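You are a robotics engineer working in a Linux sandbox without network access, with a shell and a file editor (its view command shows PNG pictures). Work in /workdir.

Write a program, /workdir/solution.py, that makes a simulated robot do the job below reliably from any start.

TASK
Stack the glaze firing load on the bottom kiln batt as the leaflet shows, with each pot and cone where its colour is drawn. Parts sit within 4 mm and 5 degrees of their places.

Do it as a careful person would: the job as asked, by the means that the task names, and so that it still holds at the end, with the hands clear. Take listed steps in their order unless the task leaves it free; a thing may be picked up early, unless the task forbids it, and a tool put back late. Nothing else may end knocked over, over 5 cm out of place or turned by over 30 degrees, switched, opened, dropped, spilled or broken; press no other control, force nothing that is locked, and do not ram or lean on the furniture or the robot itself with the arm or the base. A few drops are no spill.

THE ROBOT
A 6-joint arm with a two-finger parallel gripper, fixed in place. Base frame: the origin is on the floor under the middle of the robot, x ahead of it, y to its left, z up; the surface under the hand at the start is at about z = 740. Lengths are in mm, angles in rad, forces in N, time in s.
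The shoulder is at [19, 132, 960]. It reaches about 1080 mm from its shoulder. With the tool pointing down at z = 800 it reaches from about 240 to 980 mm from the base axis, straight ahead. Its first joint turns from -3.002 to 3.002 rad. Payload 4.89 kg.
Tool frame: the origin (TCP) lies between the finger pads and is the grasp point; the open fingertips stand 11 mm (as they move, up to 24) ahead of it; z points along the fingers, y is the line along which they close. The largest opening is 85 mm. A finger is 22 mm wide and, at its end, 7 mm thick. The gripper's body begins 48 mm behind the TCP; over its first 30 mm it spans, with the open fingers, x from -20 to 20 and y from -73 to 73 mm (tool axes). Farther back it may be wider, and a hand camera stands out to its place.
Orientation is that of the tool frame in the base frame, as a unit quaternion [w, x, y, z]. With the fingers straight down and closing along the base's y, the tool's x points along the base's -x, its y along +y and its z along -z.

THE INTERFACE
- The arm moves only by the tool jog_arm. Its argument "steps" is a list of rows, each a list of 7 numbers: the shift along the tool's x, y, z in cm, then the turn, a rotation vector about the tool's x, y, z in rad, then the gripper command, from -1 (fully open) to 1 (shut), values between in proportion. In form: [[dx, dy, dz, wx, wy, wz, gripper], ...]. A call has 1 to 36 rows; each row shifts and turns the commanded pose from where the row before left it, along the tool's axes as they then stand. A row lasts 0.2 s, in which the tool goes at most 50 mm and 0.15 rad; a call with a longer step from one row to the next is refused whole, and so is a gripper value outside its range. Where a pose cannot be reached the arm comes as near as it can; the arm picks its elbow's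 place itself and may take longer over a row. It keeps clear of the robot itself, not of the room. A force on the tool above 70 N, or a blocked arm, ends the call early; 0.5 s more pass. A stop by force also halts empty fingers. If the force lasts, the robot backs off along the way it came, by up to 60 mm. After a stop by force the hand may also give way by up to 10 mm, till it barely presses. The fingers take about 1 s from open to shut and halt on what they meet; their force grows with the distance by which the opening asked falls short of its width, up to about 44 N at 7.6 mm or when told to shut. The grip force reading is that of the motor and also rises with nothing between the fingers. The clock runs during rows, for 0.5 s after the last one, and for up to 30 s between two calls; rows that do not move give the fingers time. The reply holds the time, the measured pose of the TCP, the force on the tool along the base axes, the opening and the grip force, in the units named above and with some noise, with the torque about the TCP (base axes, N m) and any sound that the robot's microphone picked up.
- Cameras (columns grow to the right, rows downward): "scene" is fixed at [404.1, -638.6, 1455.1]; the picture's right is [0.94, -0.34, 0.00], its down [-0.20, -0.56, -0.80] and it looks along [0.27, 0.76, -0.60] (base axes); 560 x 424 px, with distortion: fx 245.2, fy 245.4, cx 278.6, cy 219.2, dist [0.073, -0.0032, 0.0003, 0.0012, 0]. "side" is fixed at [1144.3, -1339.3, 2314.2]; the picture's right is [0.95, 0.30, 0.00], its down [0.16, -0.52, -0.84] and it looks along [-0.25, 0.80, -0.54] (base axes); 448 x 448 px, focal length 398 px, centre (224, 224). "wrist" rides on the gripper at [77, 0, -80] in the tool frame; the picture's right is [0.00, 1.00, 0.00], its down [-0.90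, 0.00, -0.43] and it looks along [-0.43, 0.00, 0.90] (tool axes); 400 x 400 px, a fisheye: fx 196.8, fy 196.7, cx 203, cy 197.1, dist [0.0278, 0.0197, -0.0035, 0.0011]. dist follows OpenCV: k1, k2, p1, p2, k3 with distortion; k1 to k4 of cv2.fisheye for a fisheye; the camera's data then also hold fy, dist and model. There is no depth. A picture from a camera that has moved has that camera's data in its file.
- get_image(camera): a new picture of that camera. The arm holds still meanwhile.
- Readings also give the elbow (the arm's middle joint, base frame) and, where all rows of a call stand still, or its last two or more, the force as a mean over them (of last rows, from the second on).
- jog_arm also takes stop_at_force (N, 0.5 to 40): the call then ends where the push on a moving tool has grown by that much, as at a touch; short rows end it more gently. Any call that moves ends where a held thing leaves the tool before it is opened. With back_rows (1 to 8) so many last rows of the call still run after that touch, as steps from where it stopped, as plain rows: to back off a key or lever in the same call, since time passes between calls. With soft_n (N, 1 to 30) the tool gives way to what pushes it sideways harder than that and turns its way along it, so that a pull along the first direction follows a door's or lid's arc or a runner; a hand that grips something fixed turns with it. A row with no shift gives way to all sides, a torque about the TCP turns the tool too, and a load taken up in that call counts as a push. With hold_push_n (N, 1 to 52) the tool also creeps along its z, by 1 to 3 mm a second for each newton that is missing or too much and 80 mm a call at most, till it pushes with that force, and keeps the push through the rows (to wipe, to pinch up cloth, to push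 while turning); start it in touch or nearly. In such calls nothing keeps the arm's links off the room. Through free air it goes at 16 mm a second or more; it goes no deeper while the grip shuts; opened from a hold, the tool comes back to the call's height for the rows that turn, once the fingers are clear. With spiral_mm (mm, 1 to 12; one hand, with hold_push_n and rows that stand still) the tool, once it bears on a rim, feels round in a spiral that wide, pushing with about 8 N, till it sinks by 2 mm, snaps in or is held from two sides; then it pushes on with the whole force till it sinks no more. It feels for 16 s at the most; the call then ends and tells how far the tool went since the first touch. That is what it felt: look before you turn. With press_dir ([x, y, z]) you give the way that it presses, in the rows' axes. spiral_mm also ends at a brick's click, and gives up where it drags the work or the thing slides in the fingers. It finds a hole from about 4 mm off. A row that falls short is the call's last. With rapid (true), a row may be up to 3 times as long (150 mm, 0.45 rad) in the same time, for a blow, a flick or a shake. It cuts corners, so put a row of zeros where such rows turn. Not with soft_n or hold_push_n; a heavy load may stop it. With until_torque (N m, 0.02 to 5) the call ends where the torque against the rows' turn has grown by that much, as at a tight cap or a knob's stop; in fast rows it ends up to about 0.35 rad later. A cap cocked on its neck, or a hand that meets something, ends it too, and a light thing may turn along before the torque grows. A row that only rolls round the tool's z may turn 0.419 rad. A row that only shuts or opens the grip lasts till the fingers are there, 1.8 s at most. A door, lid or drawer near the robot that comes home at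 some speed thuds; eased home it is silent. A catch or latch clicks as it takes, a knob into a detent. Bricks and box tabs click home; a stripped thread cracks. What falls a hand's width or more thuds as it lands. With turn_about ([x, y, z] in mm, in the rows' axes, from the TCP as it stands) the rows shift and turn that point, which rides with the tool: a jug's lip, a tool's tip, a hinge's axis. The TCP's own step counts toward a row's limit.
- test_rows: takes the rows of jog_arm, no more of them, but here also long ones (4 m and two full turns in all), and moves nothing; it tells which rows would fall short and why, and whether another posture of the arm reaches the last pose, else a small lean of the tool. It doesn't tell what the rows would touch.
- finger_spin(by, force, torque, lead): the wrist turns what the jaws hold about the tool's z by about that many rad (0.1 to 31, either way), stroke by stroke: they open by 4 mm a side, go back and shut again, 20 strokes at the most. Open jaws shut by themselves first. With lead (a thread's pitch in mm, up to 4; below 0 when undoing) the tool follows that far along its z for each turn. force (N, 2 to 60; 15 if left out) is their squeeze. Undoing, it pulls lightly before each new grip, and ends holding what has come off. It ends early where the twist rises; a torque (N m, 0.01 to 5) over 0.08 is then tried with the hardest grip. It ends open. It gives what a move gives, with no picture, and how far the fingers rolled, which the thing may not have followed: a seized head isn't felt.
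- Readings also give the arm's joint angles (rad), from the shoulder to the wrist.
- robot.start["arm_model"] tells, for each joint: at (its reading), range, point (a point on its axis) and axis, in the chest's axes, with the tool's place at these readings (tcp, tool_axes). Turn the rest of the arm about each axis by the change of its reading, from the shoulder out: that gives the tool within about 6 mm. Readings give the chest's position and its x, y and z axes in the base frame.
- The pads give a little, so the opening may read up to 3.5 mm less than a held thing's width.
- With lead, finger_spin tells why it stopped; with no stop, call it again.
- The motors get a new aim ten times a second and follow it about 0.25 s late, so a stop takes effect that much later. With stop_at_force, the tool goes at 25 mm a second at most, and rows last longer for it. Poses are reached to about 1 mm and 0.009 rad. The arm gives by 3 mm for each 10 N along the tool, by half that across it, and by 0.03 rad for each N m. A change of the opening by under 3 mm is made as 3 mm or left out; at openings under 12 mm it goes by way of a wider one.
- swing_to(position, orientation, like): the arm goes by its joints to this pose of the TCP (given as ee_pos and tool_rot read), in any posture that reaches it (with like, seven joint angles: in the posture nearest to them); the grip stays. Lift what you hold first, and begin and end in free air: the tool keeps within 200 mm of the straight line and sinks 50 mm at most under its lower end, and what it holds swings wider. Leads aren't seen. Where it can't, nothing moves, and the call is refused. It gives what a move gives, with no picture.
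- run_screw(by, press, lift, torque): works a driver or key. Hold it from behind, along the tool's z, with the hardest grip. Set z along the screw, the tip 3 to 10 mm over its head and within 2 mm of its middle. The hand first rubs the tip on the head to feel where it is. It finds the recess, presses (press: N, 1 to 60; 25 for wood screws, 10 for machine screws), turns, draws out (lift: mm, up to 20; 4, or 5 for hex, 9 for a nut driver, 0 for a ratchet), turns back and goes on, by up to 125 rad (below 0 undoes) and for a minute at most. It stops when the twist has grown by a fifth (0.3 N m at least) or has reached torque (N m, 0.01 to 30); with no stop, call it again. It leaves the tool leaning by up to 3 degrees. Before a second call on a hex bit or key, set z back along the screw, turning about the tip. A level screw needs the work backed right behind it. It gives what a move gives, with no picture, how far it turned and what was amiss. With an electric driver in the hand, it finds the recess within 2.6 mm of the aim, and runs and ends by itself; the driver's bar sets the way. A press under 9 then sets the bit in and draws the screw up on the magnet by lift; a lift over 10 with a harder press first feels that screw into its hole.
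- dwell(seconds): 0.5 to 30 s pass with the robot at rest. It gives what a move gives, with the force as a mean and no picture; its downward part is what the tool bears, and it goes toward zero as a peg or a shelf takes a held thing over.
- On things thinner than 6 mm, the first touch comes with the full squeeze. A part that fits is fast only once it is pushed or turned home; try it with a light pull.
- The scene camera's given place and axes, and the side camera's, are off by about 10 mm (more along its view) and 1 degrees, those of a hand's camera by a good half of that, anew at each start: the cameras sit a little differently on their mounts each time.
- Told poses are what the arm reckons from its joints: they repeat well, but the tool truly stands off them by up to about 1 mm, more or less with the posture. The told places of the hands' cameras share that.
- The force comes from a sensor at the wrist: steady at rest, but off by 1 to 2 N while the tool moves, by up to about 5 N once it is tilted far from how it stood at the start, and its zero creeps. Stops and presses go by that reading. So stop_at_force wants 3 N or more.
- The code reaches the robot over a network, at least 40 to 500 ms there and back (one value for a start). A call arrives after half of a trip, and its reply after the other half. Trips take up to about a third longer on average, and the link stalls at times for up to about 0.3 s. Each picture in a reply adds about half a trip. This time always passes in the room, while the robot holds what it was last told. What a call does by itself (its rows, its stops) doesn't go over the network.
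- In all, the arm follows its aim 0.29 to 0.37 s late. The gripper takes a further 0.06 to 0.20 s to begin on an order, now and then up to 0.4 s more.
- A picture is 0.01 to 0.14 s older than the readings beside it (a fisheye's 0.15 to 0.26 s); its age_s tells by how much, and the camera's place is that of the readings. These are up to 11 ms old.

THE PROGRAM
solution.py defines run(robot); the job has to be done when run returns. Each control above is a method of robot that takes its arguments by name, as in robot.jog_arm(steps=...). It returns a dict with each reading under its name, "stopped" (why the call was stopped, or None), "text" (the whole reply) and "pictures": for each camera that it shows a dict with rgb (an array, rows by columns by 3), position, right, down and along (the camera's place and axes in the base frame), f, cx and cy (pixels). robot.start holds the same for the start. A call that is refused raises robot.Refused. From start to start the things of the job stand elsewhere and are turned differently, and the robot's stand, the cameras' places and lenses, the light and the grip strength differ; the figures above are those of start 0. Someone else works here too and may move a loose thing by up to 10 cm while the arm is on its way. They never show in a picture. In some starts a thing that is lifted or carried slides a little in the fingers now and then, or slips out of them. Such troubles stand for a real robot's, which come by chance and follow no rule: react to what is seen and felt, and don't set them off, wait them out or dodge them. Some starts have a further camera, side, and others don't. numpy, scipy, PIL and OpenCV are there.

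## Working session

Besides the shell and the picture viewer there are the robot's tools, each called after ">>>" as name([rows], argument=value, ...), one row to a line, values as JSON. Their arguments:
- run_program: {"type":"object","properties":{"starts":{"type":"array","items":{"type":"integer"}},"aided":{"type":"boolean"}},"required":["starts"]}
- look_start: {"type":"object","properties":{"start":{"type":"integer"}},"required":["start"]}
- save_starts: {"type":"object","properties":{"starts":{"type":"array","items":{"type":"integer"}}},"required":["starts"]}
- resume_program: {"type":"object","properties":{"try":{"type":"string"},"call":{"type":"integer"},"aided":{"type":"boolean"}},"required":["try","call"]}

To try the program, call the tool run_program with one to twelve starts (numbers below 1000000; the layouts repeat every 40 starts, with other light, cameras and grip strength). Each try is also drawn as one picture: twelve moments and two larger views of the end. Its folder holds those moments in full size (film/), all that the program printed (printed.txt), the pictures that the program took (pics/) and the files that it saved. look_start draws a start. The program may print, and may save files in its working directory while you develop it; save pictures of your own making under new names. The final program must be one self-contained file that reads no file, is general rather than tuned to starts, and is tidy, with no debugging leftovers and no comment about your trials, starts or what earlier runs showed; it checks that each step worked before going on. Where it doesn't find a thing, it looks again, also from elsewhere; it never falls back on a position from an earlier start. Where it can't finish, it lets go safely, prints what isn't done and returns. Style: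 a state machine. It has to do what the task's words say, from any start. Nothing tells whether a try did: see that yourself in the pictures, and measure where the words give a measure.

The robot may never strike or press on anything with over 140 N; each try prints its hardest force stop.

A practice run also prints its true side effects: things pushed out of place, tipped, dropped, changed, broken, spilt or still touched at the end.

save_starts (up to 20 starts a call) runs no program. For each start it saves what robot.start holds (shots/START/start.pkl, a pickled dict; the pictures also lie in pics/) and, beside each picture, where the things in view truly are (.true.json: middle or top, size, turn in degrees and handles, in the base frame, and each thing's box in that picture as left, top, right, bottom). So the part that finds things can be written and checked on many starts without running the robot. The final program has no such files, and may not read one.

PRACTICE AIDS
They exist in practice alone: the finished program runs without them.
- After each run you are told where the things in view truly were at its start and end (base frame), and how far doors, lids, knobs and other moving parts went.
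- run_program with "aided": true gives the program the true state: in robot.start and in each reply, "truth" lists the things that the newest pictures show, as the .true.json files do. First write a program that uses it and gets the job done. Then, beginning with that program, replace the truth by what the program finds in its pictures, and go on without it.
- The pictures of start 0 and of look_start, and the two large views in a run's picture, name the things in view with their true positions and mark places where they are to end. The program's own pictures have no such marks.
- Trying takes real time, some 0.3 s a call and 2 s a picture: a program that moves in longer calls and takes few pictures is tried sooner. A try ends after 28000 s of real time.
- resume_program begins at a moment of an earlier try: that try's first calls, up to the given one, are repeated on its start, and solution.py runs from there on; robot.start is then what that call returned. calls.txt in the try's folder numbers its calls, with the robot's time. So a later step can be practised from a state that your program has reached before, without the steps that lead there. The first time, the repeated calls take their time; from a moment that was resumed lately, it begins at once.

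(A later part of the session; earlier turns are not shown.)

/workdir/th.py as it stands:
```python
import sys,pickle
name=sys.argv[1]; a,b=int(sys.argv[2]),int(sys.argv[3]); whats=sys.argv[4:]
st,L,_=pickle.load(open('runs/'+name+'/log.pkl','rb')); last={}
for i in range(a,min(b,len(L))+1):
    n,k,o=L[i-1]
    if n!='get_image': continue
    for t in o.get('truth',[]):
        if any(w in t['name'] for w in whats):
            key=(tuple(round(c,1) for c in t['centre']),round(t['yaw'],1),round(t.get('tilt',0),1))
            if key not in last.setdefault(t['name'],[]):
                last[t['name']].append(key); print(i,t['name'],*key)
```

```bash
cd /workdir && cat dev_tail.py && cat src/h_plan.py
```

```text
import pickle, time, os, traceback
_T0 = time.time(); _SN = []; _LOG = []
def _f(x):
    if isinstance(x, Pose):
        return "<%.1f %.1f %.1f y%.1f t%.1f>" % (*x.p, np.degrees(x.yaw), np.degrees(x.tilt))
    if isinstance(x, (bool, np.bool_)): return str(bool(x))
    if isinstance(x, (float, np.floating)): return "%.2f" % x
    if isinstance(x, np.ndarray): return "[" + " ".join(_f(v) for v in x) + "]"
    if isinstance(x, (tuple, list)): return "(" + " ".join(_f(v) for v in x) + ")"
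    return str(x)
_NOTES = []; _STATES = []
def _state(job):
    b, m, c = job.bench, job.move, job.arm.camera; P = lambda p: p and (p.R, p.p)
    return dict(parts=[(p.kind.name, p.colour, P(p.pose), p.held, next((i for i, q in enumerate(b.places) if q.part is p), None), bool(m and m.part is p), p.give is STANDING) for p in b.parts],
                leaflet=P(b.leaflet.pose), boards=[P(x.pose) for x in b.boards], fixtures=[(x.shape is RACK, P(x.pose)) for x in b.fixtures],
                mount=P(c.told_mount), error=c.error, cast=c.cast, move=m and dict(goal=P(m.goal), hold=P(m.hold), tool=P(m.tool), sort=m.grip.sort, place=m.place and b.places.index(m.place)))
def note(*a):
    _NOTES.append("%3d %4.0f " % (len(_LOG), time.time() - _T0) + " ".join(_f(x) for x in a))
    if a[0] == "==" and JOB.bench: _STATES.append((len(_LOG), a[1], _state(JOB)))
    if os.environ.get("LOUD"): print(_NOTES[-1], flush=True)
def snap(view, bodies, others, zoom=2):
    im = cv2.resize(view.rgb.astype(np.uint8)[:, :, ::-1], None, fx=zoom, fy=zoom, interpolation=cv2.INTER_CUBIC).copy()
    for b in bodies:
        _, px, _, k = visible_contour(b, view, in_the_way(others, b, view.place.p))
        for p, kk in zip((px + .5) * zoom - .5, k):
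            cv2.circle(im, tuple((p * 16).round().astype(int)), 12, [(0, 0, 255), (255, 0, 255), (0, 200, 0)][kk], -1, cv2.LINE_AA, 4)
    _SN.append(("s%03d" % len(_LOG), cv2.imencode(".jpg", im, [1, 88])[1]))
class _Rec:
    def __init__(s, r): s.r, s.start, s.Refused = r, r.start, r.Refused
    def __getattr__(s, n):
        def f(**k):
            o = getattr(s.r, n)(**k); _LOG.append((n, k, o)); return o
        return f
_print = print
def print(*a, **k):
    _NOTES.append("%3d PRINT " % len(_LOG) + " ".join(map(str, a))); _print(*a)
def run(robot):
    global JOB
    try:
        JOB = Job(_Rec(robot)); JOB.run()
    except Exception as e:
        if type(e).__name__ == "Stop": raise
        print(traceback.format_exc()[-600:])
    finally:
        if not os.environ.get("LOUD"):
            open("notes.txt", "w").write("\n".join(_NOTES) + "\n")
            pickle.dump((robot.start, _LOG, _SN), open("log.pkl", "wb")); pickle.dump(_STATES, open("states.pkl", "wb"))
            _print("calls", len(_LOG), "real", round(time.time() - _T0), "cpu", round(time.process_time()))
from g_search import *
# ---------------------------------------------------------------- keeping clear


@lru_cache(maxsize=None)
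def hand_shape(opening):
    return Shape(hand_pieces(opening), spacing=5.0)


def arm_balls(q):
    """Centres and radii of balls that fill the arm, the gripper's body and the camera."""
    elbow, end, side, wrist, tool = arm_points(q)
    z, link = tool.R[:, 2], unit(wrist - end - WRIST_SIDE * side)
    shoulder, upper_arm = ARM_FOOT + UPPER_ARM_SIDE * side, elbow - ARM_FOOT
    rods = [(shoulder, shoulder + 0.75 * upper_arm, (73, 73), 16),
            (shoulder + 0.75 * upper_arm, shoulder + upper_arm, (73, 80), 8),
            (elbow + 15 * side, elbow + 170 * side, (68, 68), 7),
            (elbow + FOREARM_SIDE * side, end + FOREARM_SIDE * side, (68, 48), 18),
            (end - 10 * side, end + WRIST_SIDE * side, (48, 48), 7),
            (end + WRIST_SIDE * side - 20 * link, wrist + 20 * link, (48, 48), 7),
            (wrist - 20 * z, tool.p - 110 * z, (48, 44), 8),
            (tool.to_world((80, 0, -92)), tool.to_world((45, 0, -130)), (29, 29), 3)]
    return (np.vstack([np.linspace(a, b, count) for a, b, _, count in rods]),
            np.concatenate([np.linspace(*radii, count) for _, _, radii, count in rods]))


class Room:
    """The things to keep clear of. With slack, the hand and the arm may come that much closer to them."""

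    def __init__(self, bodies, slack=0.0):
        skins = [body.pose.to_world(body.shape.skin) for body in bodies]
        self.leaflets = [body for body in bodies if body.shape is LEAFLET]
        self.slabs = [body for body in bodies if body.shape.radius > 70 and body.shape is not LEAFLET]
        self.small = np.vstack([np.zeros((0, 3))] + [skin for skin, body in zip(skins, bodies) if body.shape.radius <= 70])
        self.tree, self.slack = cKDTree(np.vstack([np.zeros((1, 3))] + skins)), slack

    def arm_gap(self, q):
        centres, radii = arm_balls(q)
        distances = self.tree.query(centres, distance_upper_bound=125)[0]
        return float((np.minimum(distances, centres[:, 2] - TABLE_Z) - radii).min())

    def gaps(self, body):
        """A body's distance from small things, from the leaflet and from slabs or the table."""
        near = self.small[np.abs(self.small - body.centre).max(1) < body.shape.radius + 15]
        skin = body.pose.to_world(body.shape.skin)
        low = skin[skin[:, 2] < max([TABLE_Z] + [slab.top for slab in self.slabs]) + 25]
        return (body.gap(near).min(initial=40.0),
                min([40.0] + [leaflet.gap(skin).min() for leaflet in self.leaflets]),
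                min([skin[:, 2].min() - TABLE_Z] + [slab.gap(low).min(initial=40.0) for slab in self.slabs]))

    def tightness(self, tool, opening):
        """A cost for having the hand there: infinite if that is out of reach or touches something."""
        q = joints_for(tool, 0.03 * self.slack)
        arm = -np.inf if q is None else self.arm_gap(q) + self.slack
        if arm < 3:
            return np.inf
        small, leaflet, slab = np.add(self.gaps(Body(hand_shape(round(opening)), tool)), self.slack)
        if small < 2 or leaflet < 5 or slab < 1:
            return np.inf
        return (2.0 * np.exp(-(small - 2) / 4) + 2.0 * np.exp(-(min(arm, leaflet) - 3) / 7) + 0.3 * np.exp(-slab)
                + 2.0 * np.exp(-(q[2] - JOINT_LOW[2]) / 0.15) + 0.5 * np.exp(-(JOINT_HIGH[5] - abs(q[5])) / 0.1))

    def column(self, tool, opening):
        """The cost of coming straight down to a pose."""
        cost = 0.0
        for rise in (0, 18, 45, 80):
            cost = max(cost, self.tightness(tool.shifted(rise * UP), opening))
            if cost == np.inf:
                break
        return cost


# ---------------------------------------------------------------- choosing a grip

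EVERY_WAY = np.radians(np.arange(0, 360, 15))
LEANS = np.radians([0, 8, 16, 24, 32, 40, 50, 60, 75, 90, 105, 120, 135, 150, 180])
LET_GO = 12.0

# A way to set the pads on a part, at a height and a place along the hand's heading. That spot lies at a depth
# from the fingertips or, without a depth, as high as their lowest corner and by toe towards that corner.
Way = namedtuple("Way", "cost height depth place toe", defaults=(None, 0.0, 7.0))

# For each kind: the headings of the hand, its greatest lean, the width, and the ways.
GRIPS = {
    SETTERS: (EVERY_WAY, 0.9, 51.0, [Way(0.0, 2.0), Way(0.8, 4.5), Way(0.5, 2.0, toe=0.0), Way(1.5, 2.0, toe=-7.0)]),
    POTS: (EVERY_WAY, np.pi, 46.0, [Way(0.0, 39, 12), Way(0.5, 39, 6)]),
    PROPS: (EVERY_WAY, np.pi, 26.0, [Way(0.0, 48, 14), Way(0.3, 48, 5), Way(0.6, 57, 8), Way(0.8, 34, 5)]),
    SHELVES: (np.radians([90, 270]), 0.3, 31.5, [Way(0.0, -5.0, toe=0.0), Way(1.0, 1.5, toe=0.0)]),
    HOLDERS: (BOTH_WAYS, 0.9, 28.0, [Way(0.0, 2.0), Way(1.0, 6.0)]
              + [Way(abs(place - 6) / 20, 2.0, place=place) for place in (-42, -32, -18, 18, 32, 42)]),
    CONES: (np.radians([0, 60, 120, 180, 240, 300]), 0.9, 13.5, [Way(0.0, 15.0, toe=4.0), Way(1.0, 19.0)]),
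}


class Grip:
    """A way to hold a part: hold is the part's pose in the tool frame.

    A rough grip only serves to put a part where it can be taken properly. For more reach the fingers may come
    aslant and turn the part as they shut: skewed about the upright, or canted about its long axis.
    """

    def __init__(self, kind, yaw, lean, way, skew=0.0, cant=0.0, rough=False):
        self.width, self.rough, self.slant = GRIPS[kind][2], rough, bool(skew or cant)
        self.opening = min(85.0, (self.width + 22 * abs(np.sin(skew))) / np.cos(skew) + 20 * abs(cant) + LET_GO + 2)
        self.cost = way.cost + 1.2 * min(abs(lean), 1.0) ** 1.5 + 2 * abs(skew) + 6 * abs(cant) + 2 * rough
        self.sort = (way, lean) if kind.period == ROUND else (way, lean, yaw)
        R, tip = tool_rotation(yaw, lean), fingertip(self.width)
        spot = way.place * heading(yaw) + way.height * UP
        if kind is CONES:
            spot += 2.25 * np.cos(3 * yaw) * heading(yaw - np.pi / 2)
        if way.depth is None:
            pad = R @ (way.toe * np.clip(lean / 0.45, -1, 1), 0, tip - 4)
            pad[2] = min((R @ (x, 0, tip))[2] for x in (-11, 11))
        else:
            pad = R @ (0, 0, tip - way.depth)
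        self.approach = Pose(R, spot - pad)
        self.hold = self.approach.inv()
        if self.slant:
            low_edge = spot * [1, 0, 0] - [0, np.sign(cant) * self.width / 2, 0]
            self.approach = self.approach.turned((cant, 0, 0), low_edge).turned((0, 0, skew), spot)


@lru_cache(maxsize=None)
def grips_for(kind):
    yaws, most_lean, _, ways = GRIPS[kind]
    leans = [sign * lean for lean in LEANS if lean <= most_lean for sign in ((1, -1) if 0 < lean < np.pi else (1,))]
    return [Grip(kind, *choice) for choice in product(yaws, leans, ways)]


@lru_cache(maxsize=None)
def rough_grips_for(kind):
    """For a far holder, and for a lying cone, which the pads' corners take just above the floor."""
    if kind is CONES:
        return [Grip(kind, yaw, lean, Way(0.0, 21 - 22 * np.sin(lean), place=3.3 - 4 * np.sin(lean), toe=-11.0), rough=True)
                for yaw in np.radians([90, 210, 330]) for lean in np.radians([35, 45, 55, 70, 90])]
    ways = [Way(abs(place) / 25 + height / 6, height, place=place)
            for place in (-52, -42, -30, -15, 0, 15, 30, 42, 52) for height in (2.0, 6.0)]
    skews = np.radians([0, 15, -15, 28, -28, 38, -38, 47, -47, 54, -54])
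    choices = product(BOTH_WAYS, np.radians([24, -24, 34, -34, 44, -44]), ways, skews, np.radians([0, 7, -7, 14, -14]))
    return [Grip(kind, *choice, rough=True) for choice in choices] if kind is HOLDERS else []


def equivalents(kind, pose):
    """The poses in which a part of this kind would look the same."""
    turns = EVERY_WAY if kind.period == ROUND else np.arange(0, 2 * np.pi - 0.1, kind.period)
    return [pose @ flat_pose(0, 0, 0, turn) for turn in turns]


def levelled(part):
    """The part's pose; a round one is spun till its y axis lies level."""
    if part.kind.period != ROUND or part.pose.tilt < 0.05:
        return part.pose
    up = part.pose.R[2]
    return part.pose @ flat_pose(0, 0, 0, np.arctan2(up[1], up[0]))


def handy(tool):
    """Whether the fingers point downward and close about level."""
    return tool.R[2, 2] < -0.4 and abs(tool.R[2, 1]) < 0.42


def best_setting(kind, goal, grip, room, hold=None, roll=0.0):
    """The cheapest tool pose that puts a part in this grip at the goal, as (cost, tool)."""
    best, opening = (np.inf, None), grip.opening if grip.rough else grip.width + LET_GO
    tools = [pose @ (hold or grip.hold).inv() for pose in equivalents(kind, goal)]
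    joints = [joints_for(tool, 0.03 * room.slack) if handy(tool) else None for tool in tools]
    options = [(0.15 * abs(q[5] - roll), tool) for q, tool in zip(joints, tools) if q is not None]
    for cost, tool in sorted(options, key=cost_of):
        if cost + 0.1 < best[0]:
            best = min(best, (cost + room.column(tool, opening), tool), key=cost_of)
    return best


def can_shut(part, grip, tool, room):
    """Whether the fingers, which reach farther as they shut, and the part that they turn keep clear of the room."""
    return (all(room.tightness(tool, opening) < np.inf for opening in (grip.width, (grip.width + grip.opening) / 2))
            and not (grip.rough and min(room.gaps(Body(part.shape, (tool @ grip.hold).shifted(3 * UP)))) < 1))


def plan_move(part, goals, grips, others, shunned=()):
    """The cheapest grip that takes the part and sets it at one of the goals, which are given with their costs.

    Returns (cost, grip, tool at the part, goal).
    """
    here, pose = Room(others if part.kind is SHELVES else [*others, part]), levelled(part)
    there, shutting = Room([other for other in others if not rides_on(other, part)]), Room(others, 1.0)
    options, settings, best = [], {}, (np.inf, None, None, None)
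    for grip in grips:
        tool = pose @ grip.approach
        if handy(tool) and joints_for(tool) is not None:
            options.append((grip.cost + 3 * abs(tool.R[2, 1]) + 1.5 * shunned.count(grip), grip, tool))
    for cost, grip, tool in sorted(options, key=cost_of):
        if cost + 0.8 * min(map(cost_of, settings.values()), default=0.0) + 0.15 > best[0]:
            break
        if cost + settings.get(grip.sort, [0.0])[0] < best[0]:
            cost += here.column(tool, grip.opening)
            if cost < best[0] and can_shut(part, grip, tool, shutting):
                if grip.sort not in settings:
                    settings[grip.sort] = min([(extra + best_setting(part.kind, goal, grip, there)[0], goal)
                                               for extra, goal in goals], key=cost_of, default=(np.inf, None))
                best = min(best, (cost + settings[grip.sort][0], grip, tool, settings[grip.sort][1]), key=cost_of)
    return best


# ---------------------------------------------------------------- routes and places to look from

CRUISING_Z = BOARD_Z + 80.0


def straight(a, b):
    distance, angle = apart(a, b)
    count = int(max(distance / 20, angle / 0.08)) + 1
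    return [between(a, b, (index + 1) / count) for index in range(count)]


def swing(a, b):
    """The poses on the way from a to b when all joints turn evenly."""
    first, last = joints_for(a, 0.12), joints_for(b, 0.12)
    count = int(max(apart(a, b)[0] / 18, np.abs(last - first).max() / 0.08)) + 1
    return [arm_points(q)[4] for q in np.linspace(first, last, count + 1)[1:-1]] + [b]


def raised(tool, height):
    """The pose lifted to a height, and drawn in if that is needed to reach it."""
    inward = unit((ARM_FOOT - tool.p) * LEVEL_PART)
    for back in range(0, 260, 20):
        pose = tool.shifted(max(0.0, height - tool.p[2]) * UP + back * inward)
        if joints_for(pose, 0.12) is not None:
            return pose
    return None


def find_route(start, goal, room, opening, load=None):
    """A clear way, as low as may be: straight up, round by the joints and straight down. None if there is none."""

    def gaps(tool):
        q = joints_for(tool, 0.12)
        if q is None:
            return np.full(4, -np.inf)
        around = room.gaps(Body(hand_shape(round(opening)), tool))
        if load:
            around = np.minimum(around, room.gaps(Body(load[0], tool @ load[1])))
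        return np.array([room.arm_gap(q), *around])

    needed = np.minimum([8, 15, 15, 15], np.minimum(gaps(start), gaps(goal)) - 1.5)
    hanging = max(tool.p[2] - Body(load[0], tool @ load[1]).bottom for tool in (start, goal)) if load else 24.0
    for lift in (0, 30, 60, 100, 160, 240, 330):
        height = max(min(start.p[2], goal.p[2]), CRUISING_Z + hanging) + lift
        up, over = raised(start, height), raised(goal, height)
        if up is not None and over is not None:
            path = straight(start, up) + swing(up, over) + straight(over, goal)
            if all(np.all(gaps(pose) >= needed) for pose in path):
                return path
    return None


def find_vantage(arm, point, distance, bodies, seen_from=(), facing=None):
    """A pose that shows a point, from another side than the given eyes did. None if there is none."""
    room, mount, out = Room(bodies), arm.camera.mount, np.arctan2(*(point - ARM_FOOT)[1::-1])
    screens = [body for body in bodies if body.gap(point) > 8]
    options = []
    for yaw in EVERY_WAY:
        for lean, towards in ((0, 0), (0.3, out), (0.55, out), (0.35, yaw)):
            R = tool_rotation(yaw, lean, towards)
            for back, farther in ((0, 0), (0, 70), (70, 0), (140, 0), (0, 160)):
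                eye = point - R @ mount.R[:, 2] * (distance + farther) - back * heading(out)
                tool = Pose(R, eye - R @ mount.p)
                q = joints_for(tool) if min(eye[2], tool.p[2]) > 865 else None
                if q is not None:
                    cost = 0.6 * lean + (back + farther) / 90 + np.abs(q - arm.joints) @ [0.5, 0.3, 0.3, 0.2, 0.3, 0.2]
                    cost += sum(2.5 * np.exp(-(angle_between(eye - point, old - point) / 0.5) ** 2) for old in seen_from)
                    cost += 0 if facing is None else 4 * angle_between(eye - point, facing) ** 2
                    options.append((cost, tool, eye))
    best = (np.inf, None)
    for cost, tool, eye in sorted(options, key=cost_of):
        if cost > best[0]:
            break
        if not Body(hand_shape(85), tool).hides(point[None], eye, 12)[0]:
            cost += 2 * room.tightness(tool, 85) + 3 * any(body.hides(point[None], eye)[0] for body in screens)
            best = min(best, (cost, tool), key=cost_of)
    return best[1]
```

```bash
cd /workdir && cat src/c_parts.py && cat n.sh && ls runs/012_start26 && grep -n "plan aside" runs/012_start{21,26,36,3,9,13,15,5}/notes.txt | cut -c1-330
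```

```text
from b_shape import *
# ---------------------------------------------------------------- the parts
# Each part's frame lies in the middle of its underside; y points to the back of the drawings.

BOARD_Z = TABLE_Z + 9.0
BATT_THICK, SHELF_THICK, HOLDER_THICK = 12.0, 8.0, 16.0
PROP_HEIGHT, SETTER_FLOOR, HOLDER_FLOOR, CONE_SIDE = 65.5, 5.0, 4.0, 15.76
SETTER_SPOTS = [(-60.0, 32.0), (0.0, -36.0), (60.0, 32.0)]
STUD_SPOTS = [(0.0, 58.0), (-88.0, -58.0), (88.0, -58.0)]
SHELF_POT_SPOTS = [(-66.0, 36.0), (66.0, 36.0)]
FINGER_HOLES = [(-27.0, 0.0), (27.0, 0.0)]
HOLDER_SPOT = (0.0, -48.0)
CONE_SPOTS = [(-36.0, 0.0), (0.0, 0.0), (36.0, 0.0)]

BOARD = Shape([box(-124, 124, -159, 159, 0, BOARD_Z - TABLE_Z)], spacing=10.0)
BATTENS = Shape([box(x - 5, x + 5, -70, 70, -20, 0) for x in (-70, 70)], spacing=4.0)
RACK = Shape([box(-76, 76, -14, 14, 0, 11)], spacing=4.0)
BATT = Shape([box(-110, 110, -80, 80, 0, BATT_THICK)],
             [(ring(30.75, BATT_THICK, spot, 48), PRINT, FLAT) for spot in SETTER_SPOTS], 5.0)
SHELF = Shape([box(-105, 105, -75, 75, 0, SHELF_THICK)],
              [(ring(20.75, SHELF_THICK, spot), PRINT, FLAT) for spot in SHELF_POT_SPOTS]
              + [(rectangle(-55.7, 55.7, -65.7, -30.3, SHELF_THICK), PRINT, FLAT)]
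              + [(ring(15.5, SHELF_THICK, spot), CREASE, FLAT) for spot in FINGER_HOLES]
              + [(ring(6.5, SHELF_THICK, spot, 20), CREASE, FLAT) for spot in STUD_SPOTS], 4.0)
SETTER = Shape([turned((25.4, 0), (25.6, 10.8))],
               [(ring(21.4, 10.3), CREASE, NEAR_SIDE), (ring(19.55, 6.8), PRINT, INNER_WALL)])
POT = Shape([turned((15.4, 0), (21.5, 35.5)), turned((23, 34), (23, 43.3))], [(ring(20, 44.2), CREASE, FLAT)])
PROP = Shape([turned((13, 0), (13, PROP_HEIGHT)), turned((5.5, PROP_HEIGHT - 1), (5.4, 70.5), (3.8, 73), count=18)],
             [(ring(7, 0, count=18), CREASE, FLAT)])
HOLDER = Shape([box(-52, 52, -14, 14, 0, HOLDER_THICK)],
               [(ring(9.7, HOLDER_THICK, spot, 24), CREASE, FLAT) for spot in CONE_SPOTS])
CONE = Shape([turned((9.1, 0), (9.1, 26), (3.8, 58), count=3, phase=-np.pi / 2)], spacing=2.0)

# For the parts that bear others in hollows: what goes in, and where it stands.
HOLLOWS = {HOLDER: (CONE, [(*spot, HOLDER_FLOOR) for spot in CONE_SPOTS]), SETTER: (POT, [(0, 0, SETTER_FLOOR)])}

# The leaflet's frame lies in the middle of its lower edge, with y up the page and z out of it.
LEAFLET_SLOPE = np.radians(60.0)
LEAFLET = Shape([box(-210, 210, 0, 302, -2, 0),
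                 [(x, y, z) for x in (-208, 208) for y, z in ((3, -3), (200, -3), (72, -130))],
                 [(x, y, z) for x in (-210, 210) for y, z in ((0, -3), (2, -2), (97, -170), (99, -169))]],
                [(rectangle(x0, x1, y0, y1, 0), PRINT, FLAT) for x0, x1, y0, y1 in (
                    (-201, 201, 8.3, 270.5), (-201, 201, 95.5, 183.5), (-100.5, 100.5, 95.5, 270.5),
                    (0, 201, 8.3, 270.5))], 8.0)


class Rest:
    """A way for a part to lie.

    The headings differ in bulk and are searched for; the turns, added to them, only show in the edges.
    """

    def __init__(self, shape, turn, headings, turns):
        self.R, self.middle = rot(turn), shape.middle
        self.lift = -(shape.corners @ self.R[2]).min()
        self.headings, self.turns = headings, turns

    def pose(self, yaw, floor=0.0):
        """The part's pose with its middle over the origin."""
        R = rot_z(yaw) @ self.R
        return Pose(R, [*(-R @ self.middle)[:2], floor + self.lift])

    def like(self, pose, floor):
        """The pose of this sort that is most like the given one."""
        axis = 0 if abs(self.R[2, 2]) > 0.9 else 2
        yaw = np.arctan2(*pose.R[1::-1, axis]) - np.arctan2(*self.R[1::-1, axis])
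        return self.pose(yaw, floor).shifted(pose.to_world(self.middle) * LEVEL_PART)


class Kind:
    """A sort of part: its shape, the ways it may lie (the proper one first) and its symmetry about z."""

    def __init__(self, name, shape, period, rests):
        self.name, self.shape, self.period = name, shape, period
        self.rests = [Rest(shape, *rest) for rest in rests]


ONE_WAY, BOTH_WAYS, HALF_TURN, FULL_TURN = [0.0], [0.0, np.pi], np.arange(12) * np.pi / 12, np.arange(36) * np.pi / 18
UPRIGHT, ON_SIDE, OVERTURNED, ROUND = (0, 0, 0), (np.pi / 2, 0, 0), (np.pi, 0, 0), 0.0
BOARDS = Kind("board", BOARD, np.pi, [(UPRIGHT, FULL_TURN[:18], ONE_WAY)])
BATTS = Kind("batt", BATT, 2 * np.pi, [(UPRIGHT, FULL_TURN[:18], BOTH_WAYS)])
SHELVES = Kind("shelf", SHELF, 2 * np.pi, [(UPRIGHT, FULL_TURN[:18], BOTH_WAYS)])
SETTERS = Kind("setter", SETTER, ROUND, [(UPRIGHT, ONE_WAY, ONE_WAY), (OVERTURNED, ONE_WAY, ONE_WAY)])
POTS = Kind("pot", POT, ROUND, [(UPRIGHT, ONE_WAY, ONE_WAY), ((1.35, 0, 0), ONE_WAY, FULL_TURN[::6]),
                                (OVERTURNED, ONE_WAY, ONE_WAY)])
PROPS = Kind("prop", PROP, ROUND, [(UPRIGHT, ONE_WAY, ONE_WAY), (ON_SIDE, HALF_TURN, BOTH_WAYS)])
HOLDERS = Kind("holder", HOLDER, np.pi, [(UPRIGHT, HALF_TURN, ONE_WAY), (ON_SIDE, HALF_TURN, BOTH_WAYS),
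                                         (OVERTURNED, HALF_TURN, ONE_WAY)])
CONES = Kind("cone", CONE, 2 * np.pi / 3, [(UPRIGHT, ONE_WAY, HALF_TURN[:8:2]),
                                           ((-np.pi / 2, 0, 0), HALF_TURN, BOTH_WAYS)])
n () 
{ 
    grep -v "track\|candid\|== [CLP]\|outline\|recheck" runs/$1/notes.txt | awk -v a=$2 -v b=$3 '$1>=a && $1<=b' | cut -c1-170 | awk '{if($2!="PRINT")$2=""; print}' | sed 's/plan step/P/; s/ on the [a-z]*//'
}
calls.txt
film
film.png
log.pkl
notes.txt
pics
printed.txt
solution.py
states.pkl
runs/012_start21/notes.txt:240:221 1187 plan aside holder 12.35 (6.00 None 52 7.00 -0.59 3.14 True 83.53 [0.29 1.26 0.76 2.62 1.37 2.44] <704.0 -198.7 749.0 y104.3 t0.0>)
runs/012_start21/notes.txt:260:234 1266 plan aside holder 6.13 (2.00 None 0 7.00 0.59 0.00 True 66.72 [0.19 1.17 0.90 2.48 1.13 -0.78] <704.0 -198.7 749.0 y-17.1 t0.0>)
runs/012_start26/notes.txt:241:225 1232 plan aside holder 9.40 (6.00 None 0 7.00 -0.59 3.14 True 83.53 [0.24 1.24 0.79 2.62 1.31 2.36] <746.8 -226.7 749.0 y103.2 t0.0>)
runs/012_start26/notes.txt:259:238 1318 plan aside holder 10.88 (6.00 None 15 7.00 -0.59 3.14 True 85.00 [0.25 1.25 0.78 2.65 1.44 2.54] <746.8 -226.7 749.0 y103.2 t0.0>)
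runs/012_start26/notes.txt:277:252 1404 plan aside holder 11.88 (6.00 None 52 7.00 -0.59 3.14 True 83.53 [0.19 1.25 0.79 2.64 1.37 2.44] <746.8 -226.7 749.0 y103.2 t0.0>)
runs/012_start36/notes.txt:240:223 1209 plan aside holder 8.26 (6.00 None 0 7.00 -0.42 0.00 True 81.09 [0.20 1.24 0.69 2.36 1.63 -2.72] <739.3 -230.5 749.0 y-18.7 t0.0>)
runs/012_start36/notes.txt:258:236 1316 plan aside holder 8.65 (2.00 None 0 7.00 -0.42 0.00 True 83.53 [0.16 1.23 0.74 2.44 1.48 -2.78] <739.3 -230.5 749.0 y-18.7 t0.0>)
runs/012_start36/notes.txt:278:250 1439 plan aside holder 8.19 (2.00 None -30 7.00 0.42 3.14 True 85.00 [0.20 1.24 0.70 2.35 1.51 -0.15] <803.4 -197.3 749.0 y137.0 t0.0>)
runs/012_start3/notes.txt:254:229 1371 plan aside holder 6.49 (2.00 None 0 7.00 -0.59 3.14 True 66.72 [0.17 1.22 0.78 2.29 1.05 2.13] <739.4 -237.7 749.0 y102.2 t0.0>)
runs/012_start9/notes.txt:164:156  918 plan aside prop 3.58 (48 5 0.00 7.00 -2.09 False 40.00 [-0.37 0.70 1.59 1.78 1.72 -0.26] <711.1 -178.0 762.0 y-56.2 t90.0>)
runs/012_start9/notes.txt:254:235 1388 plan aside holder 8.04 (2.00 None 30 7.00 -0.59 3.14 True 78.65 [0.35 1.25 0.77 2.60 1.44 2.95] <743.3 -188.8 749.0 y106.0 t0.0>)
runs/012_start13/notes.txt:168:156  896 plan aside prop 3.87 (48 5 0.00 7.00 -2.09 False 40.00 [0.42 1.12 1.03 2.66 1.71 -2.89] <595.6 343.7 762.0 y-106.3 t90.0>)
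runs/012_start15/notes.txt:241:224 1279 plan aside holder 9.05 (2.00 None 30 7.00 -0.59 0.00 True 78.65 [0.09 1.22 0.83 2.59 1.31 2.74] <741.4 -227.3 749.0 y103.0 t0.0>)
runs/012_start5/notes.txt:164:153  866 plan aside prop 4.85 (34 5 0.00 7.00 -2.36 False 40.00 [-0.39 0.85 1.36 1.45 1.79 -0.23] <741.4 -242.1 762.0 y-60.3 t90.0>)
```

```bash
cd /workdir && source n.sh && n 012_start26 224 270; python th.py 012_start26 220 270 holder; echo; n 012_start36 222 266;  python th.py 012_start36 220 266 holder; echo; n 012_start21 220 250; python th.py 012_start21 220 250 holder
```

```text
225  check <-0.1 0.3 0.0 y-46.9 t0.0> 0.72 118
225  P 7: terracotta holder at [0.0, -48.0] <959.1 424.4 749.0 y106.1 t0.0> inf None
225  plan aside holder 9.40 (6.00 None 0 7.00 -0.59 3.14 True 83.53 [0.24 1.24 0.79 2.62 1.31 2.36] <746.8 -226.7 749.0 y103.2 t0.0>)
227  locate [-0.32 -0.13 0.00] 0.70 0.93 200 (0.93)
230  gripped <-0.3 -0.1 -0.9 y-0.0 t0.7> [0.60 0.90 3.10] 20.70 0.30
230 PRINT pick: the fingers shut to 21 mm
230  == RECOVER
232  == SEEK
238  found terracotta holder <970.3 419.5 749.0 y101.1 t0.0> 0.78 True
238  found red cone <881.9 396.8 749.0 y-149.2 t0.0> 0.65 True
238  found white cone <886.9 277.3 749.0 y-26.6 t0.0> 0.50 True
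238  found grey cone <884.5 337.2 749.0 y91.6 t0.0> 0.54 True
238  P 7: terracotta holder at [0.0, -48.0] <970.3 419.5 749.0 y101.1 t0.0> inf None
238  plan aside holder 10.88 (6.00 None 15 7.00 -0.59 3.14 True 85.00 [0.25 1.25 0.78 2.65 1.44 2.54] <746.8 -226.7 749.0 y103.2 t0.0>)
241  locate [-0.08 0.04 0.00] 0.79 0.93 160 (0.93)
244  gripped <2.1 0.7 -3.1 y0.0 t0.3> [1.20 0.20 5.90] 21.60 1.20
244 PRINT pick: the fingers shut to 22 mm
244  == RECOVER
246  == SEEK
252  found terracotta holder <981.8 414.6 749.0 y97.5 t0.0> 0.79 True
252  found red cone <882.1 397.1 749.0 y-148.4 t0.0> 0.66 True
252  found white cone <885.3 277.9 749.0 y-33.8 t0.0> 0.56 True
252  found grey cone <884.7 337.4 749.0 y93.1 t0.0> 0.50 True
252  P 7: terracotta holder at [0.0, -48.0] <981.8 414.6 749.0 y97.5 t0.0> inf None
252  plan aside holder 11.88 (6.00 None 52 7.00 -0.59 3.14 True 83.53 [0.19 1.25 0.79 2.64 1.37 2.44] <746.8 -226.7 749.0 y103.2 t0.0>)
255  locate [-0.30 -0.01 0.00] 0.65 0.89 200 (0.89)
258  gripped <0.4 0.2 -0.5 y0.1 t0.2> [1.50 0.10 3.60] 21.60 0.60
258 PRINT pick: the fingers shut to 22 mm
258  == RECOVER
260  == SEEK
266  found red cone <883.8 398.2 749.0 y-146.8 t0.0> 0.81 True
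266  found white cone <884.6 278.3 749.0 y-35.1 t0.0> 0.56 True
266  found grey cone <884.5 337.2 749.0 y92.1 t0.0> 0.45 True
266  == SURVEY
221 cone holder (960.0, 425.0, 757.0) 106.0 0
234 cone holder (971.0, 420.0, 757.0) 101.0 0
248 cone holder (983.0, 415.0, 757.0) 98.0 0
262 cone holder (992.0, 412.0, 757.0) 103.0 0

223  check <0.4 -0.7 0.0 y-165.7 t0.0> 0.57 112
223  P 7: terracotta holder at [0.0, -48.0] <981.9 310.0 749.0 y121.2 t0.0> inf None
223  plan aside holder 8.26 (6.00 None 0 7.00 -0.42 0.00 True 81.09 [0.20 1.24 0.69 2.36 1.63 -2.72] <739.3 -230.5 749.0 y-18.7 t0.0>)
225  locate [-0.38 0.22 -0.00] 0.60 0.92 200 (0.92 0.97)
228  gripped <2.9 -0.3 -5.7 y0.2 t0.4> [-0.30 -1.20 0.20] 20.80 0.20
228 PRINT pick: the fingers shut to 21 mm
228  == RECOVER
230  == SEEK
236  found terracotta holder <985.7 315.6 749.0 y125.6 t0.0> 0.69 True
236  found red cone <894.1 440.5 749.0 y93.0 t0.0> 0.59 True
236  found white cone <897.8 320.6 749.0 y-25.0 t0.0> 0.67 True
236  found grey cone <896.0 380.4 749.0 y92.3 t0.0> 0.47 True
236  P 7: terracotta holder at [0.0, -48.0] <985.7 315.6 749.0 y125.6 t0.0> inf None
236  plan aside holder 8.65 (2.00 None 0 7.00 -0.42 0.00 True 83.53 [0.16 1.23 0.74 2.44 1.48 -2.78] <739.3 -230.5 749.0 y-18.7 t0.0>)
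239  locate [-0.02 0.29 0.00] 0.67 0.91 160 (0.91 0.97)
242  gripped <3.4 -2.1 -6.3 y0.0 t1.0> [-2.00 -2.10 10.50] 19.20 5.90
242 PRINT pick: the fingers shut to 19 mm
242  == RECOVER
244 PRINT recover: the arm fell short of a pose
244  == RECOVER
244  == SEEK
250  found terracotta holder <995.7 317.3 749.0 y146.5 t0.0> 0.73 True
250  found red cone <894.2 441.0 749.0 y93.1 t0.0> 0.62 True
250  found white cone <896.9 320.6 749.0 y-21.8 t0.0> 0.61 True
250  found grey cone <895.8 380.6 749.0 y92.9 t0.0> 0.55 True
250  P 7: terracotta holder at [0.0, -48.0] <995.7 317.3 749.0 y146.5 t0.0> inf None
250  plan aside holder 8.19 (2.00 None -30 7.00 0.42 3.14 True 85.00 [0.20 1.24 0.70 2.35 1.51 -0.15] <803.4 -197.3 749.0 y137.0 t0.0>)
252  locate [0.60 0.09 0.00] 0.74 0.96 219 (0.96 0.98 0.99 0.98)
255  gripped <-6.3 1.2 -12.8 y-0.2 t1.4> [-4.50 0.80 10.00] 21.50 8.40
255 PRINT pick: the fingers shut to 22 mm
255  == RECOVER
257  == SEEK
263  found red cone <894.6 440.9 749.0 y91.8 t0.0> 0.64 True
263  found white cone <898.7 320.6 752.0 y-24.6 t0.5> 0.74 False
263  found grey cone <896.5 380.6 749.0 y92.6 t0.0> 0.42 True
263  == SURVEY
223 cone holder (984.0, 310.0, 757.0) -59.0 0
232 cone holder (988.0, 315.0, 757.0) -55.0 0
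246 cone holder (998.0, 317.0, 757.0) -34.0 0
259 cone holder (1024.0, 323.0, 756.0) -11.0 17

221  check <0.8 0.5 0.0 y-76.5 t0.0> 0.66 109
221  P 7: terracotta holder at [0.0, -48.0] <937.7 509.0 749.0 y103.6 t0.0> inf None
221  plan aside holder 12.35 (6.00 None 52 7.00 -0.59 3.14 True 83.53 [0.29 1.26 0.76 2.62 1.37 2.44] <704.0 -198.7 749.0 y104.3 t0.0>)
223  locate [-0.33 -0.39 -0.00] 0.59 0.90 200 (0.89)
226  gripped <-0.6 -0.1 -0.6 y-0.2 t0.2> [1.50 -0.60 -0.70] 20.80 0.10
226 PRINT pick: the fingers shut to 21 mm
226  == RECOVER
228  == SEEK
234  found red cone <827.1 501.6 749.0 y104.0 t0.0> 0.71 True
234  found white cone <846.1 382.7 749.0 y-20.0 t0.0> 0.57 True
234  found terracotta holder <916.4 409.7 749.0 y98.7 t0.0> 0.66 True
234  found grey cone <835.8 440.8 749.0 y-22.5 t0.0> 0.41 True
234  P 7: terracotta holder at [0.0, -48.0] <916.4 409.7 749.0 y98.7 t0.0> inf None
234  plan aside holder 6.13 (2.00 None 0 7.00 0.59 0.00 True 66.72 [0.19 1.17 0.90 2.48 1.13 -0.78] <704.0 -198.7 749.0 y-17.1 t0.0>)
236  locate [0.24 -0.03 -0.00] 0.76 0.90 219 (0.78 0.90 0.87)
239  gripped <-0.8 -0.1 -2.1 y-0.1 t0.3> [-0.80 -1.00 3.30] 28.10 32.90
243  touch True [0.54 -0.15 0.01] [2.50 0.00 -0.50]
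243  == RELEASE
246  check <-0.3 -0.3 -0.0 y-0.1 t0.0> 0.67 179
246  P 7: terracotta holder at [0.0, -48.0] <703.6 -198.9 749.0 y-17.2 t0.0> 0.63 (2.00 None 0.00 7.00 0.00 0.00 [-0.50 0.70 1.62 2.32 1.57 -0.20
248  locate [0.55 -0.15 0.00] 0.78 0.94 169 (0.94)
221 cone holder (938.0, 509.0, 757.0) -76.0 0
230 cone holder (917.0, 410.0, 757.0) -81.0 0
246 cone holder (705.0, -199.0, 757.0) 163.0 0
```

```bash
cd /workdir && cat src/i_arm.py; cat src/a_geo.py | sed -n 60,156p; grep -n "def hand_pieces" -A28 src/b_shape.py; grep -n "def fingertip" -A6 src/b_shape.py
```

```text
from h_plan import *
# ---------------------------------------------------------------- driving the robot


class Trouble(Exception):
    """A move or a check did not work out."""


class Arm:
    """The robot's controls, in terms of tool poses and openings."""

    def __init__(self, robot):
        self.robot, self.opening = robot, 85.0
        self.read(robot.start)
        self.camera = Camera(robot.start["pictures"]["wrist"], self.tool)

    def read(self, reply):
        self.tool = Pose(rotation_of(reply["tool_rot"]), reply["ee_pos"])
        self.joints = np.delete(reply["joint angles"], 2)
        self.width, self.stopped = float(reply["width"]), reply.get("stopped")
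        self.force, self.grip_force = np.array(reply["ft_force"], float), float(reply["finger_force"])  #dev

    def jog(self, poses, still=0, **options):
        """Go through the poses, one a row. Returns why the arm stopped early, or None."""
        poses, command = [*poses, *[poses[-1]] * still], float(np.clip(1 - 2 * self.opening / 85, -1, 1))
        for first in range(0, len(poses), 36):
            chunk = [self.tool, *poses[first:first + 36]]
            rows = [[*(a.to_local(b.p) / 10).tolist(), *rotvec(a.R.T @ b.R).tolist(), command]
                    for a, b in zip(chunk, chunk[1:])]
            try:
                self.read(self.robot.jog_arm(steps=rows, **options))
            except self.robot.Refused as refusal:
                raise Trouble(f"a move was refused ({refusal})") from refusal
            if self.stopped:
                break
        return self.stopped

    def follow(self, path, pace=1.0, still=3):
        """Run along a path, speeding up and slowing down gently."""
        path = [self.tool, *path]
        rows = np.cumsum([0] + [max(np.divide(apart(a, b), (43 * pace, 0.135 * pace))) + 1e-6
                                for a, b in zip(path, path[1:])])
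        count = int(rows[-1]) + 3
        speeds = np.minimum(np.minimum(np.arange(count) + 1, count - np.arange(count)), 3)
        places = np.interp(np.cumsum(speeds) / speeds.sum() * rows[-1], rows, np.arange(len(path)))
        poses = [between(path[int(place)], path[min(int(place) + 1, len(path) - 1)], place % 1) for place in places]
        if self.jog(poses, still):
            raise Trouble(self.stopped)
        if apart(self.tool, path[-1])[0] > 6:
            raise Trouble("the arm fell short of a pose")

    def line(self, goal, pace=0.6, still=3):
        self.follow(straight(self.tool, goal), pace, still)

    def feel(self, waypoints, force, slow=0.0):
        """Go through waypoints, the last stretch slowly, till the tool meets something. Returns whether it did."""
        poses, end = [], waypoints[-1]
        for a, b in zip([self.tool, *waypoints], waypoints):
            count = int(max(np.divide(apart(a, b), (1.2, 0.01)))) + 1
            poses += [between(a, b, (index + 1) / count) for index in range(count)]
        return bool(self.jog([pose for index, pose in enumerate(poses)
                              if index % 4 == 3 or apart(pose, end)[0] <= slow + 1e-6], stop_at_force=force))

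    def set_opening(self, opening):
        if opening != self.opening:
            self.opening = opening
            self.jog([self.tool], 1)

    def look(self):
        picture = self.robot.get_image(camera="wrist")["pictures"]["wrist"]
        self.camera.note(picture, self.tool)
        return View(picture, self.camera, self.width)
    def __matmul__(self, other):
        return Pose(self.R @ other.R, self.R @ other.p + self.p)

    def inv(self):
        return Pose(self.R.T, -self.R.T @ self.p)

    def to_world(self, points):
        return np.asarray(points, float) @ self.R.T + self.p

    def to_local(self, points):
        return (np.asarray(points, float) - self.p) @ self.R

    def shifted(self, shift):
        return Pose(self.R, self.p + shift)

    def turned(self, vector, pivot):
        """Turned by a rotation vector about a point."""
        return Pose(rot(vector), pivot) @ self.shifted(-pivot)

    def nudged(self, twist):
        """Shifted by twist[:3] and turned by twist[3:], both in its own axes."""
        return Pose(self.R @ rot(twist[3:]), self.p + self.R @ twist[:3])

    @property
    def yaw(self):
        return float(np.arctan2(self.R[1, 0], self.R[0, 0]))

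    @property
    def tilt(self):
        return angle_between(self.R[:, 2], UP)


def between(a, b, share):
    return Pose(a.R @ rot(share * rotvec(a.R.T @ b.R)), a.p + share * (b.p - a.p))


def apart(a, b):
    """The distance and the angle between two poses."""
    return float(np.linalg.norm(a.p - b.p)), float(np.arccos(np.clip((np.trace(a.R.T @ b.R) - 1) / 2, -1, 1)))


def flat_pose(x, y, z, yaw=0.0):
    return Pose(rot_z(yaw), (x, y, z))


def tool_rotation(yaw, lean=0.0, lean_yaw=None):
    """Fingers down with the camera looking towards yaw; they lean towards lean_yaw."""
    towards = heading(yaw if lean_yaw is None else lean_yaw)
    return rot(np.cross(towards, UP) * lean) @ rot_z(yaw) @ np.diag([-1.0, 1.0, -1.0])


# ---------------------------------------------------------------- the arm

ARM_FOOT = np.array([60.0, 0.0, 960.0])
UPPER_ARM, FOREARM, WRIST_LINK, WRIST_TO_TCP = 425.0, 392.0, 100.0, 242.1
UPPER_ARM_SIDE, FOREARM_SIDE, WRIST_SIDE = 138.0, 7.0, 134.0
JOINT_LOW = np.array([-2.9, -1.6, 0.22, -1.1, 0.3, -2.98])
JOINT_HIGH = np.array([2.9, 1.9, 2.7, 4.7, 2.84, 2.98])


def joints_for(tool, leeway=0.0):
    """The six joint angles for a tool pose (elbow up), or None if out of reach."""
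    z = tool.R[:, 2]
    wrist = tool.p - WRIST_TO_TCP * z - ARM_FOOT
    span = np.hypot(wrist[0], wrist[1])
    if span < WRIST_SIDE + 60:
        return None
    base = np.arctan2(wrist[1], wrist[0]) - np.arcsin(WRIST_SIDE / span)
    out, side = heading(base), heading(base + np.pi / 2)
    link = unit(np.cross(z, side))
    end = wrist - WRIST_LINK * link
    r, h = end @ out, end[2]
    cos_bend = (r * r + h * h - UPPER_ARM ** 2 - FOREARM ** 2) / (2 * UPPER_ARM * FOREARM)
    if abs(cos_bend) > 1:
        return None
    bend = np.arccos(cos_bend)
    lift = np.arctan2(r, h) - np.arctan2(FOREARM * np.sin(bend), UPPER_ARM + FOREARM * cos_bend)
    pitch = lift + bend + np.arctan2(link[2], link @ out)
    across = np.cross(link, z)
    roll = np.arctan2(np.cross(across, tool.R[:, 1]) @ z, across @ tool.R[:, 1])
    q = np.array([base, lift, bend, wrap(pitch - 1.8) + 1.8, angle_between(side, z), roll])
    return q if np.all(q > JOINT_LOW - leeway) and np.all(q < JOINT_HIGH + leeway) else None


def arm_points(q):
    """Elbow and forearm's end in the arm's plane, its normal, the wrist's centre and the tool."""
    out, side = heading(q[0]), heading(q[0] + np.pi / 2)
    elbow = ARM_FOOT + UPPER_ARM * (np.sin(q[1]) * out + np.cos(q[1]) * UP)
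    end = elbow + FOREARM * (np.sin(q[1] + q[2]) * out + np.cos(q[1] + q[2]) * UP)
    rise = q[3] - q[1] - q[2]
    link = np.cos(rise) * out + np.sin(rise) * UP
    wrist = end + WRIST_SIDE * side + WRIST_LINK * link
    z = np.cos(q[4]) * side + np.sin(q[4]) * np.cross(side, link)
    across = np.cross(link, z)
    y = np.cos(q[5]) * across + np.sin(q[5]) * np.cross(z, across)
    tool = Pose(np.column_stack([np.cross(y, z), y, z]), wrist + WRIST_TO_TCP * z)
    return elbow, end, side, wrist, tool
```

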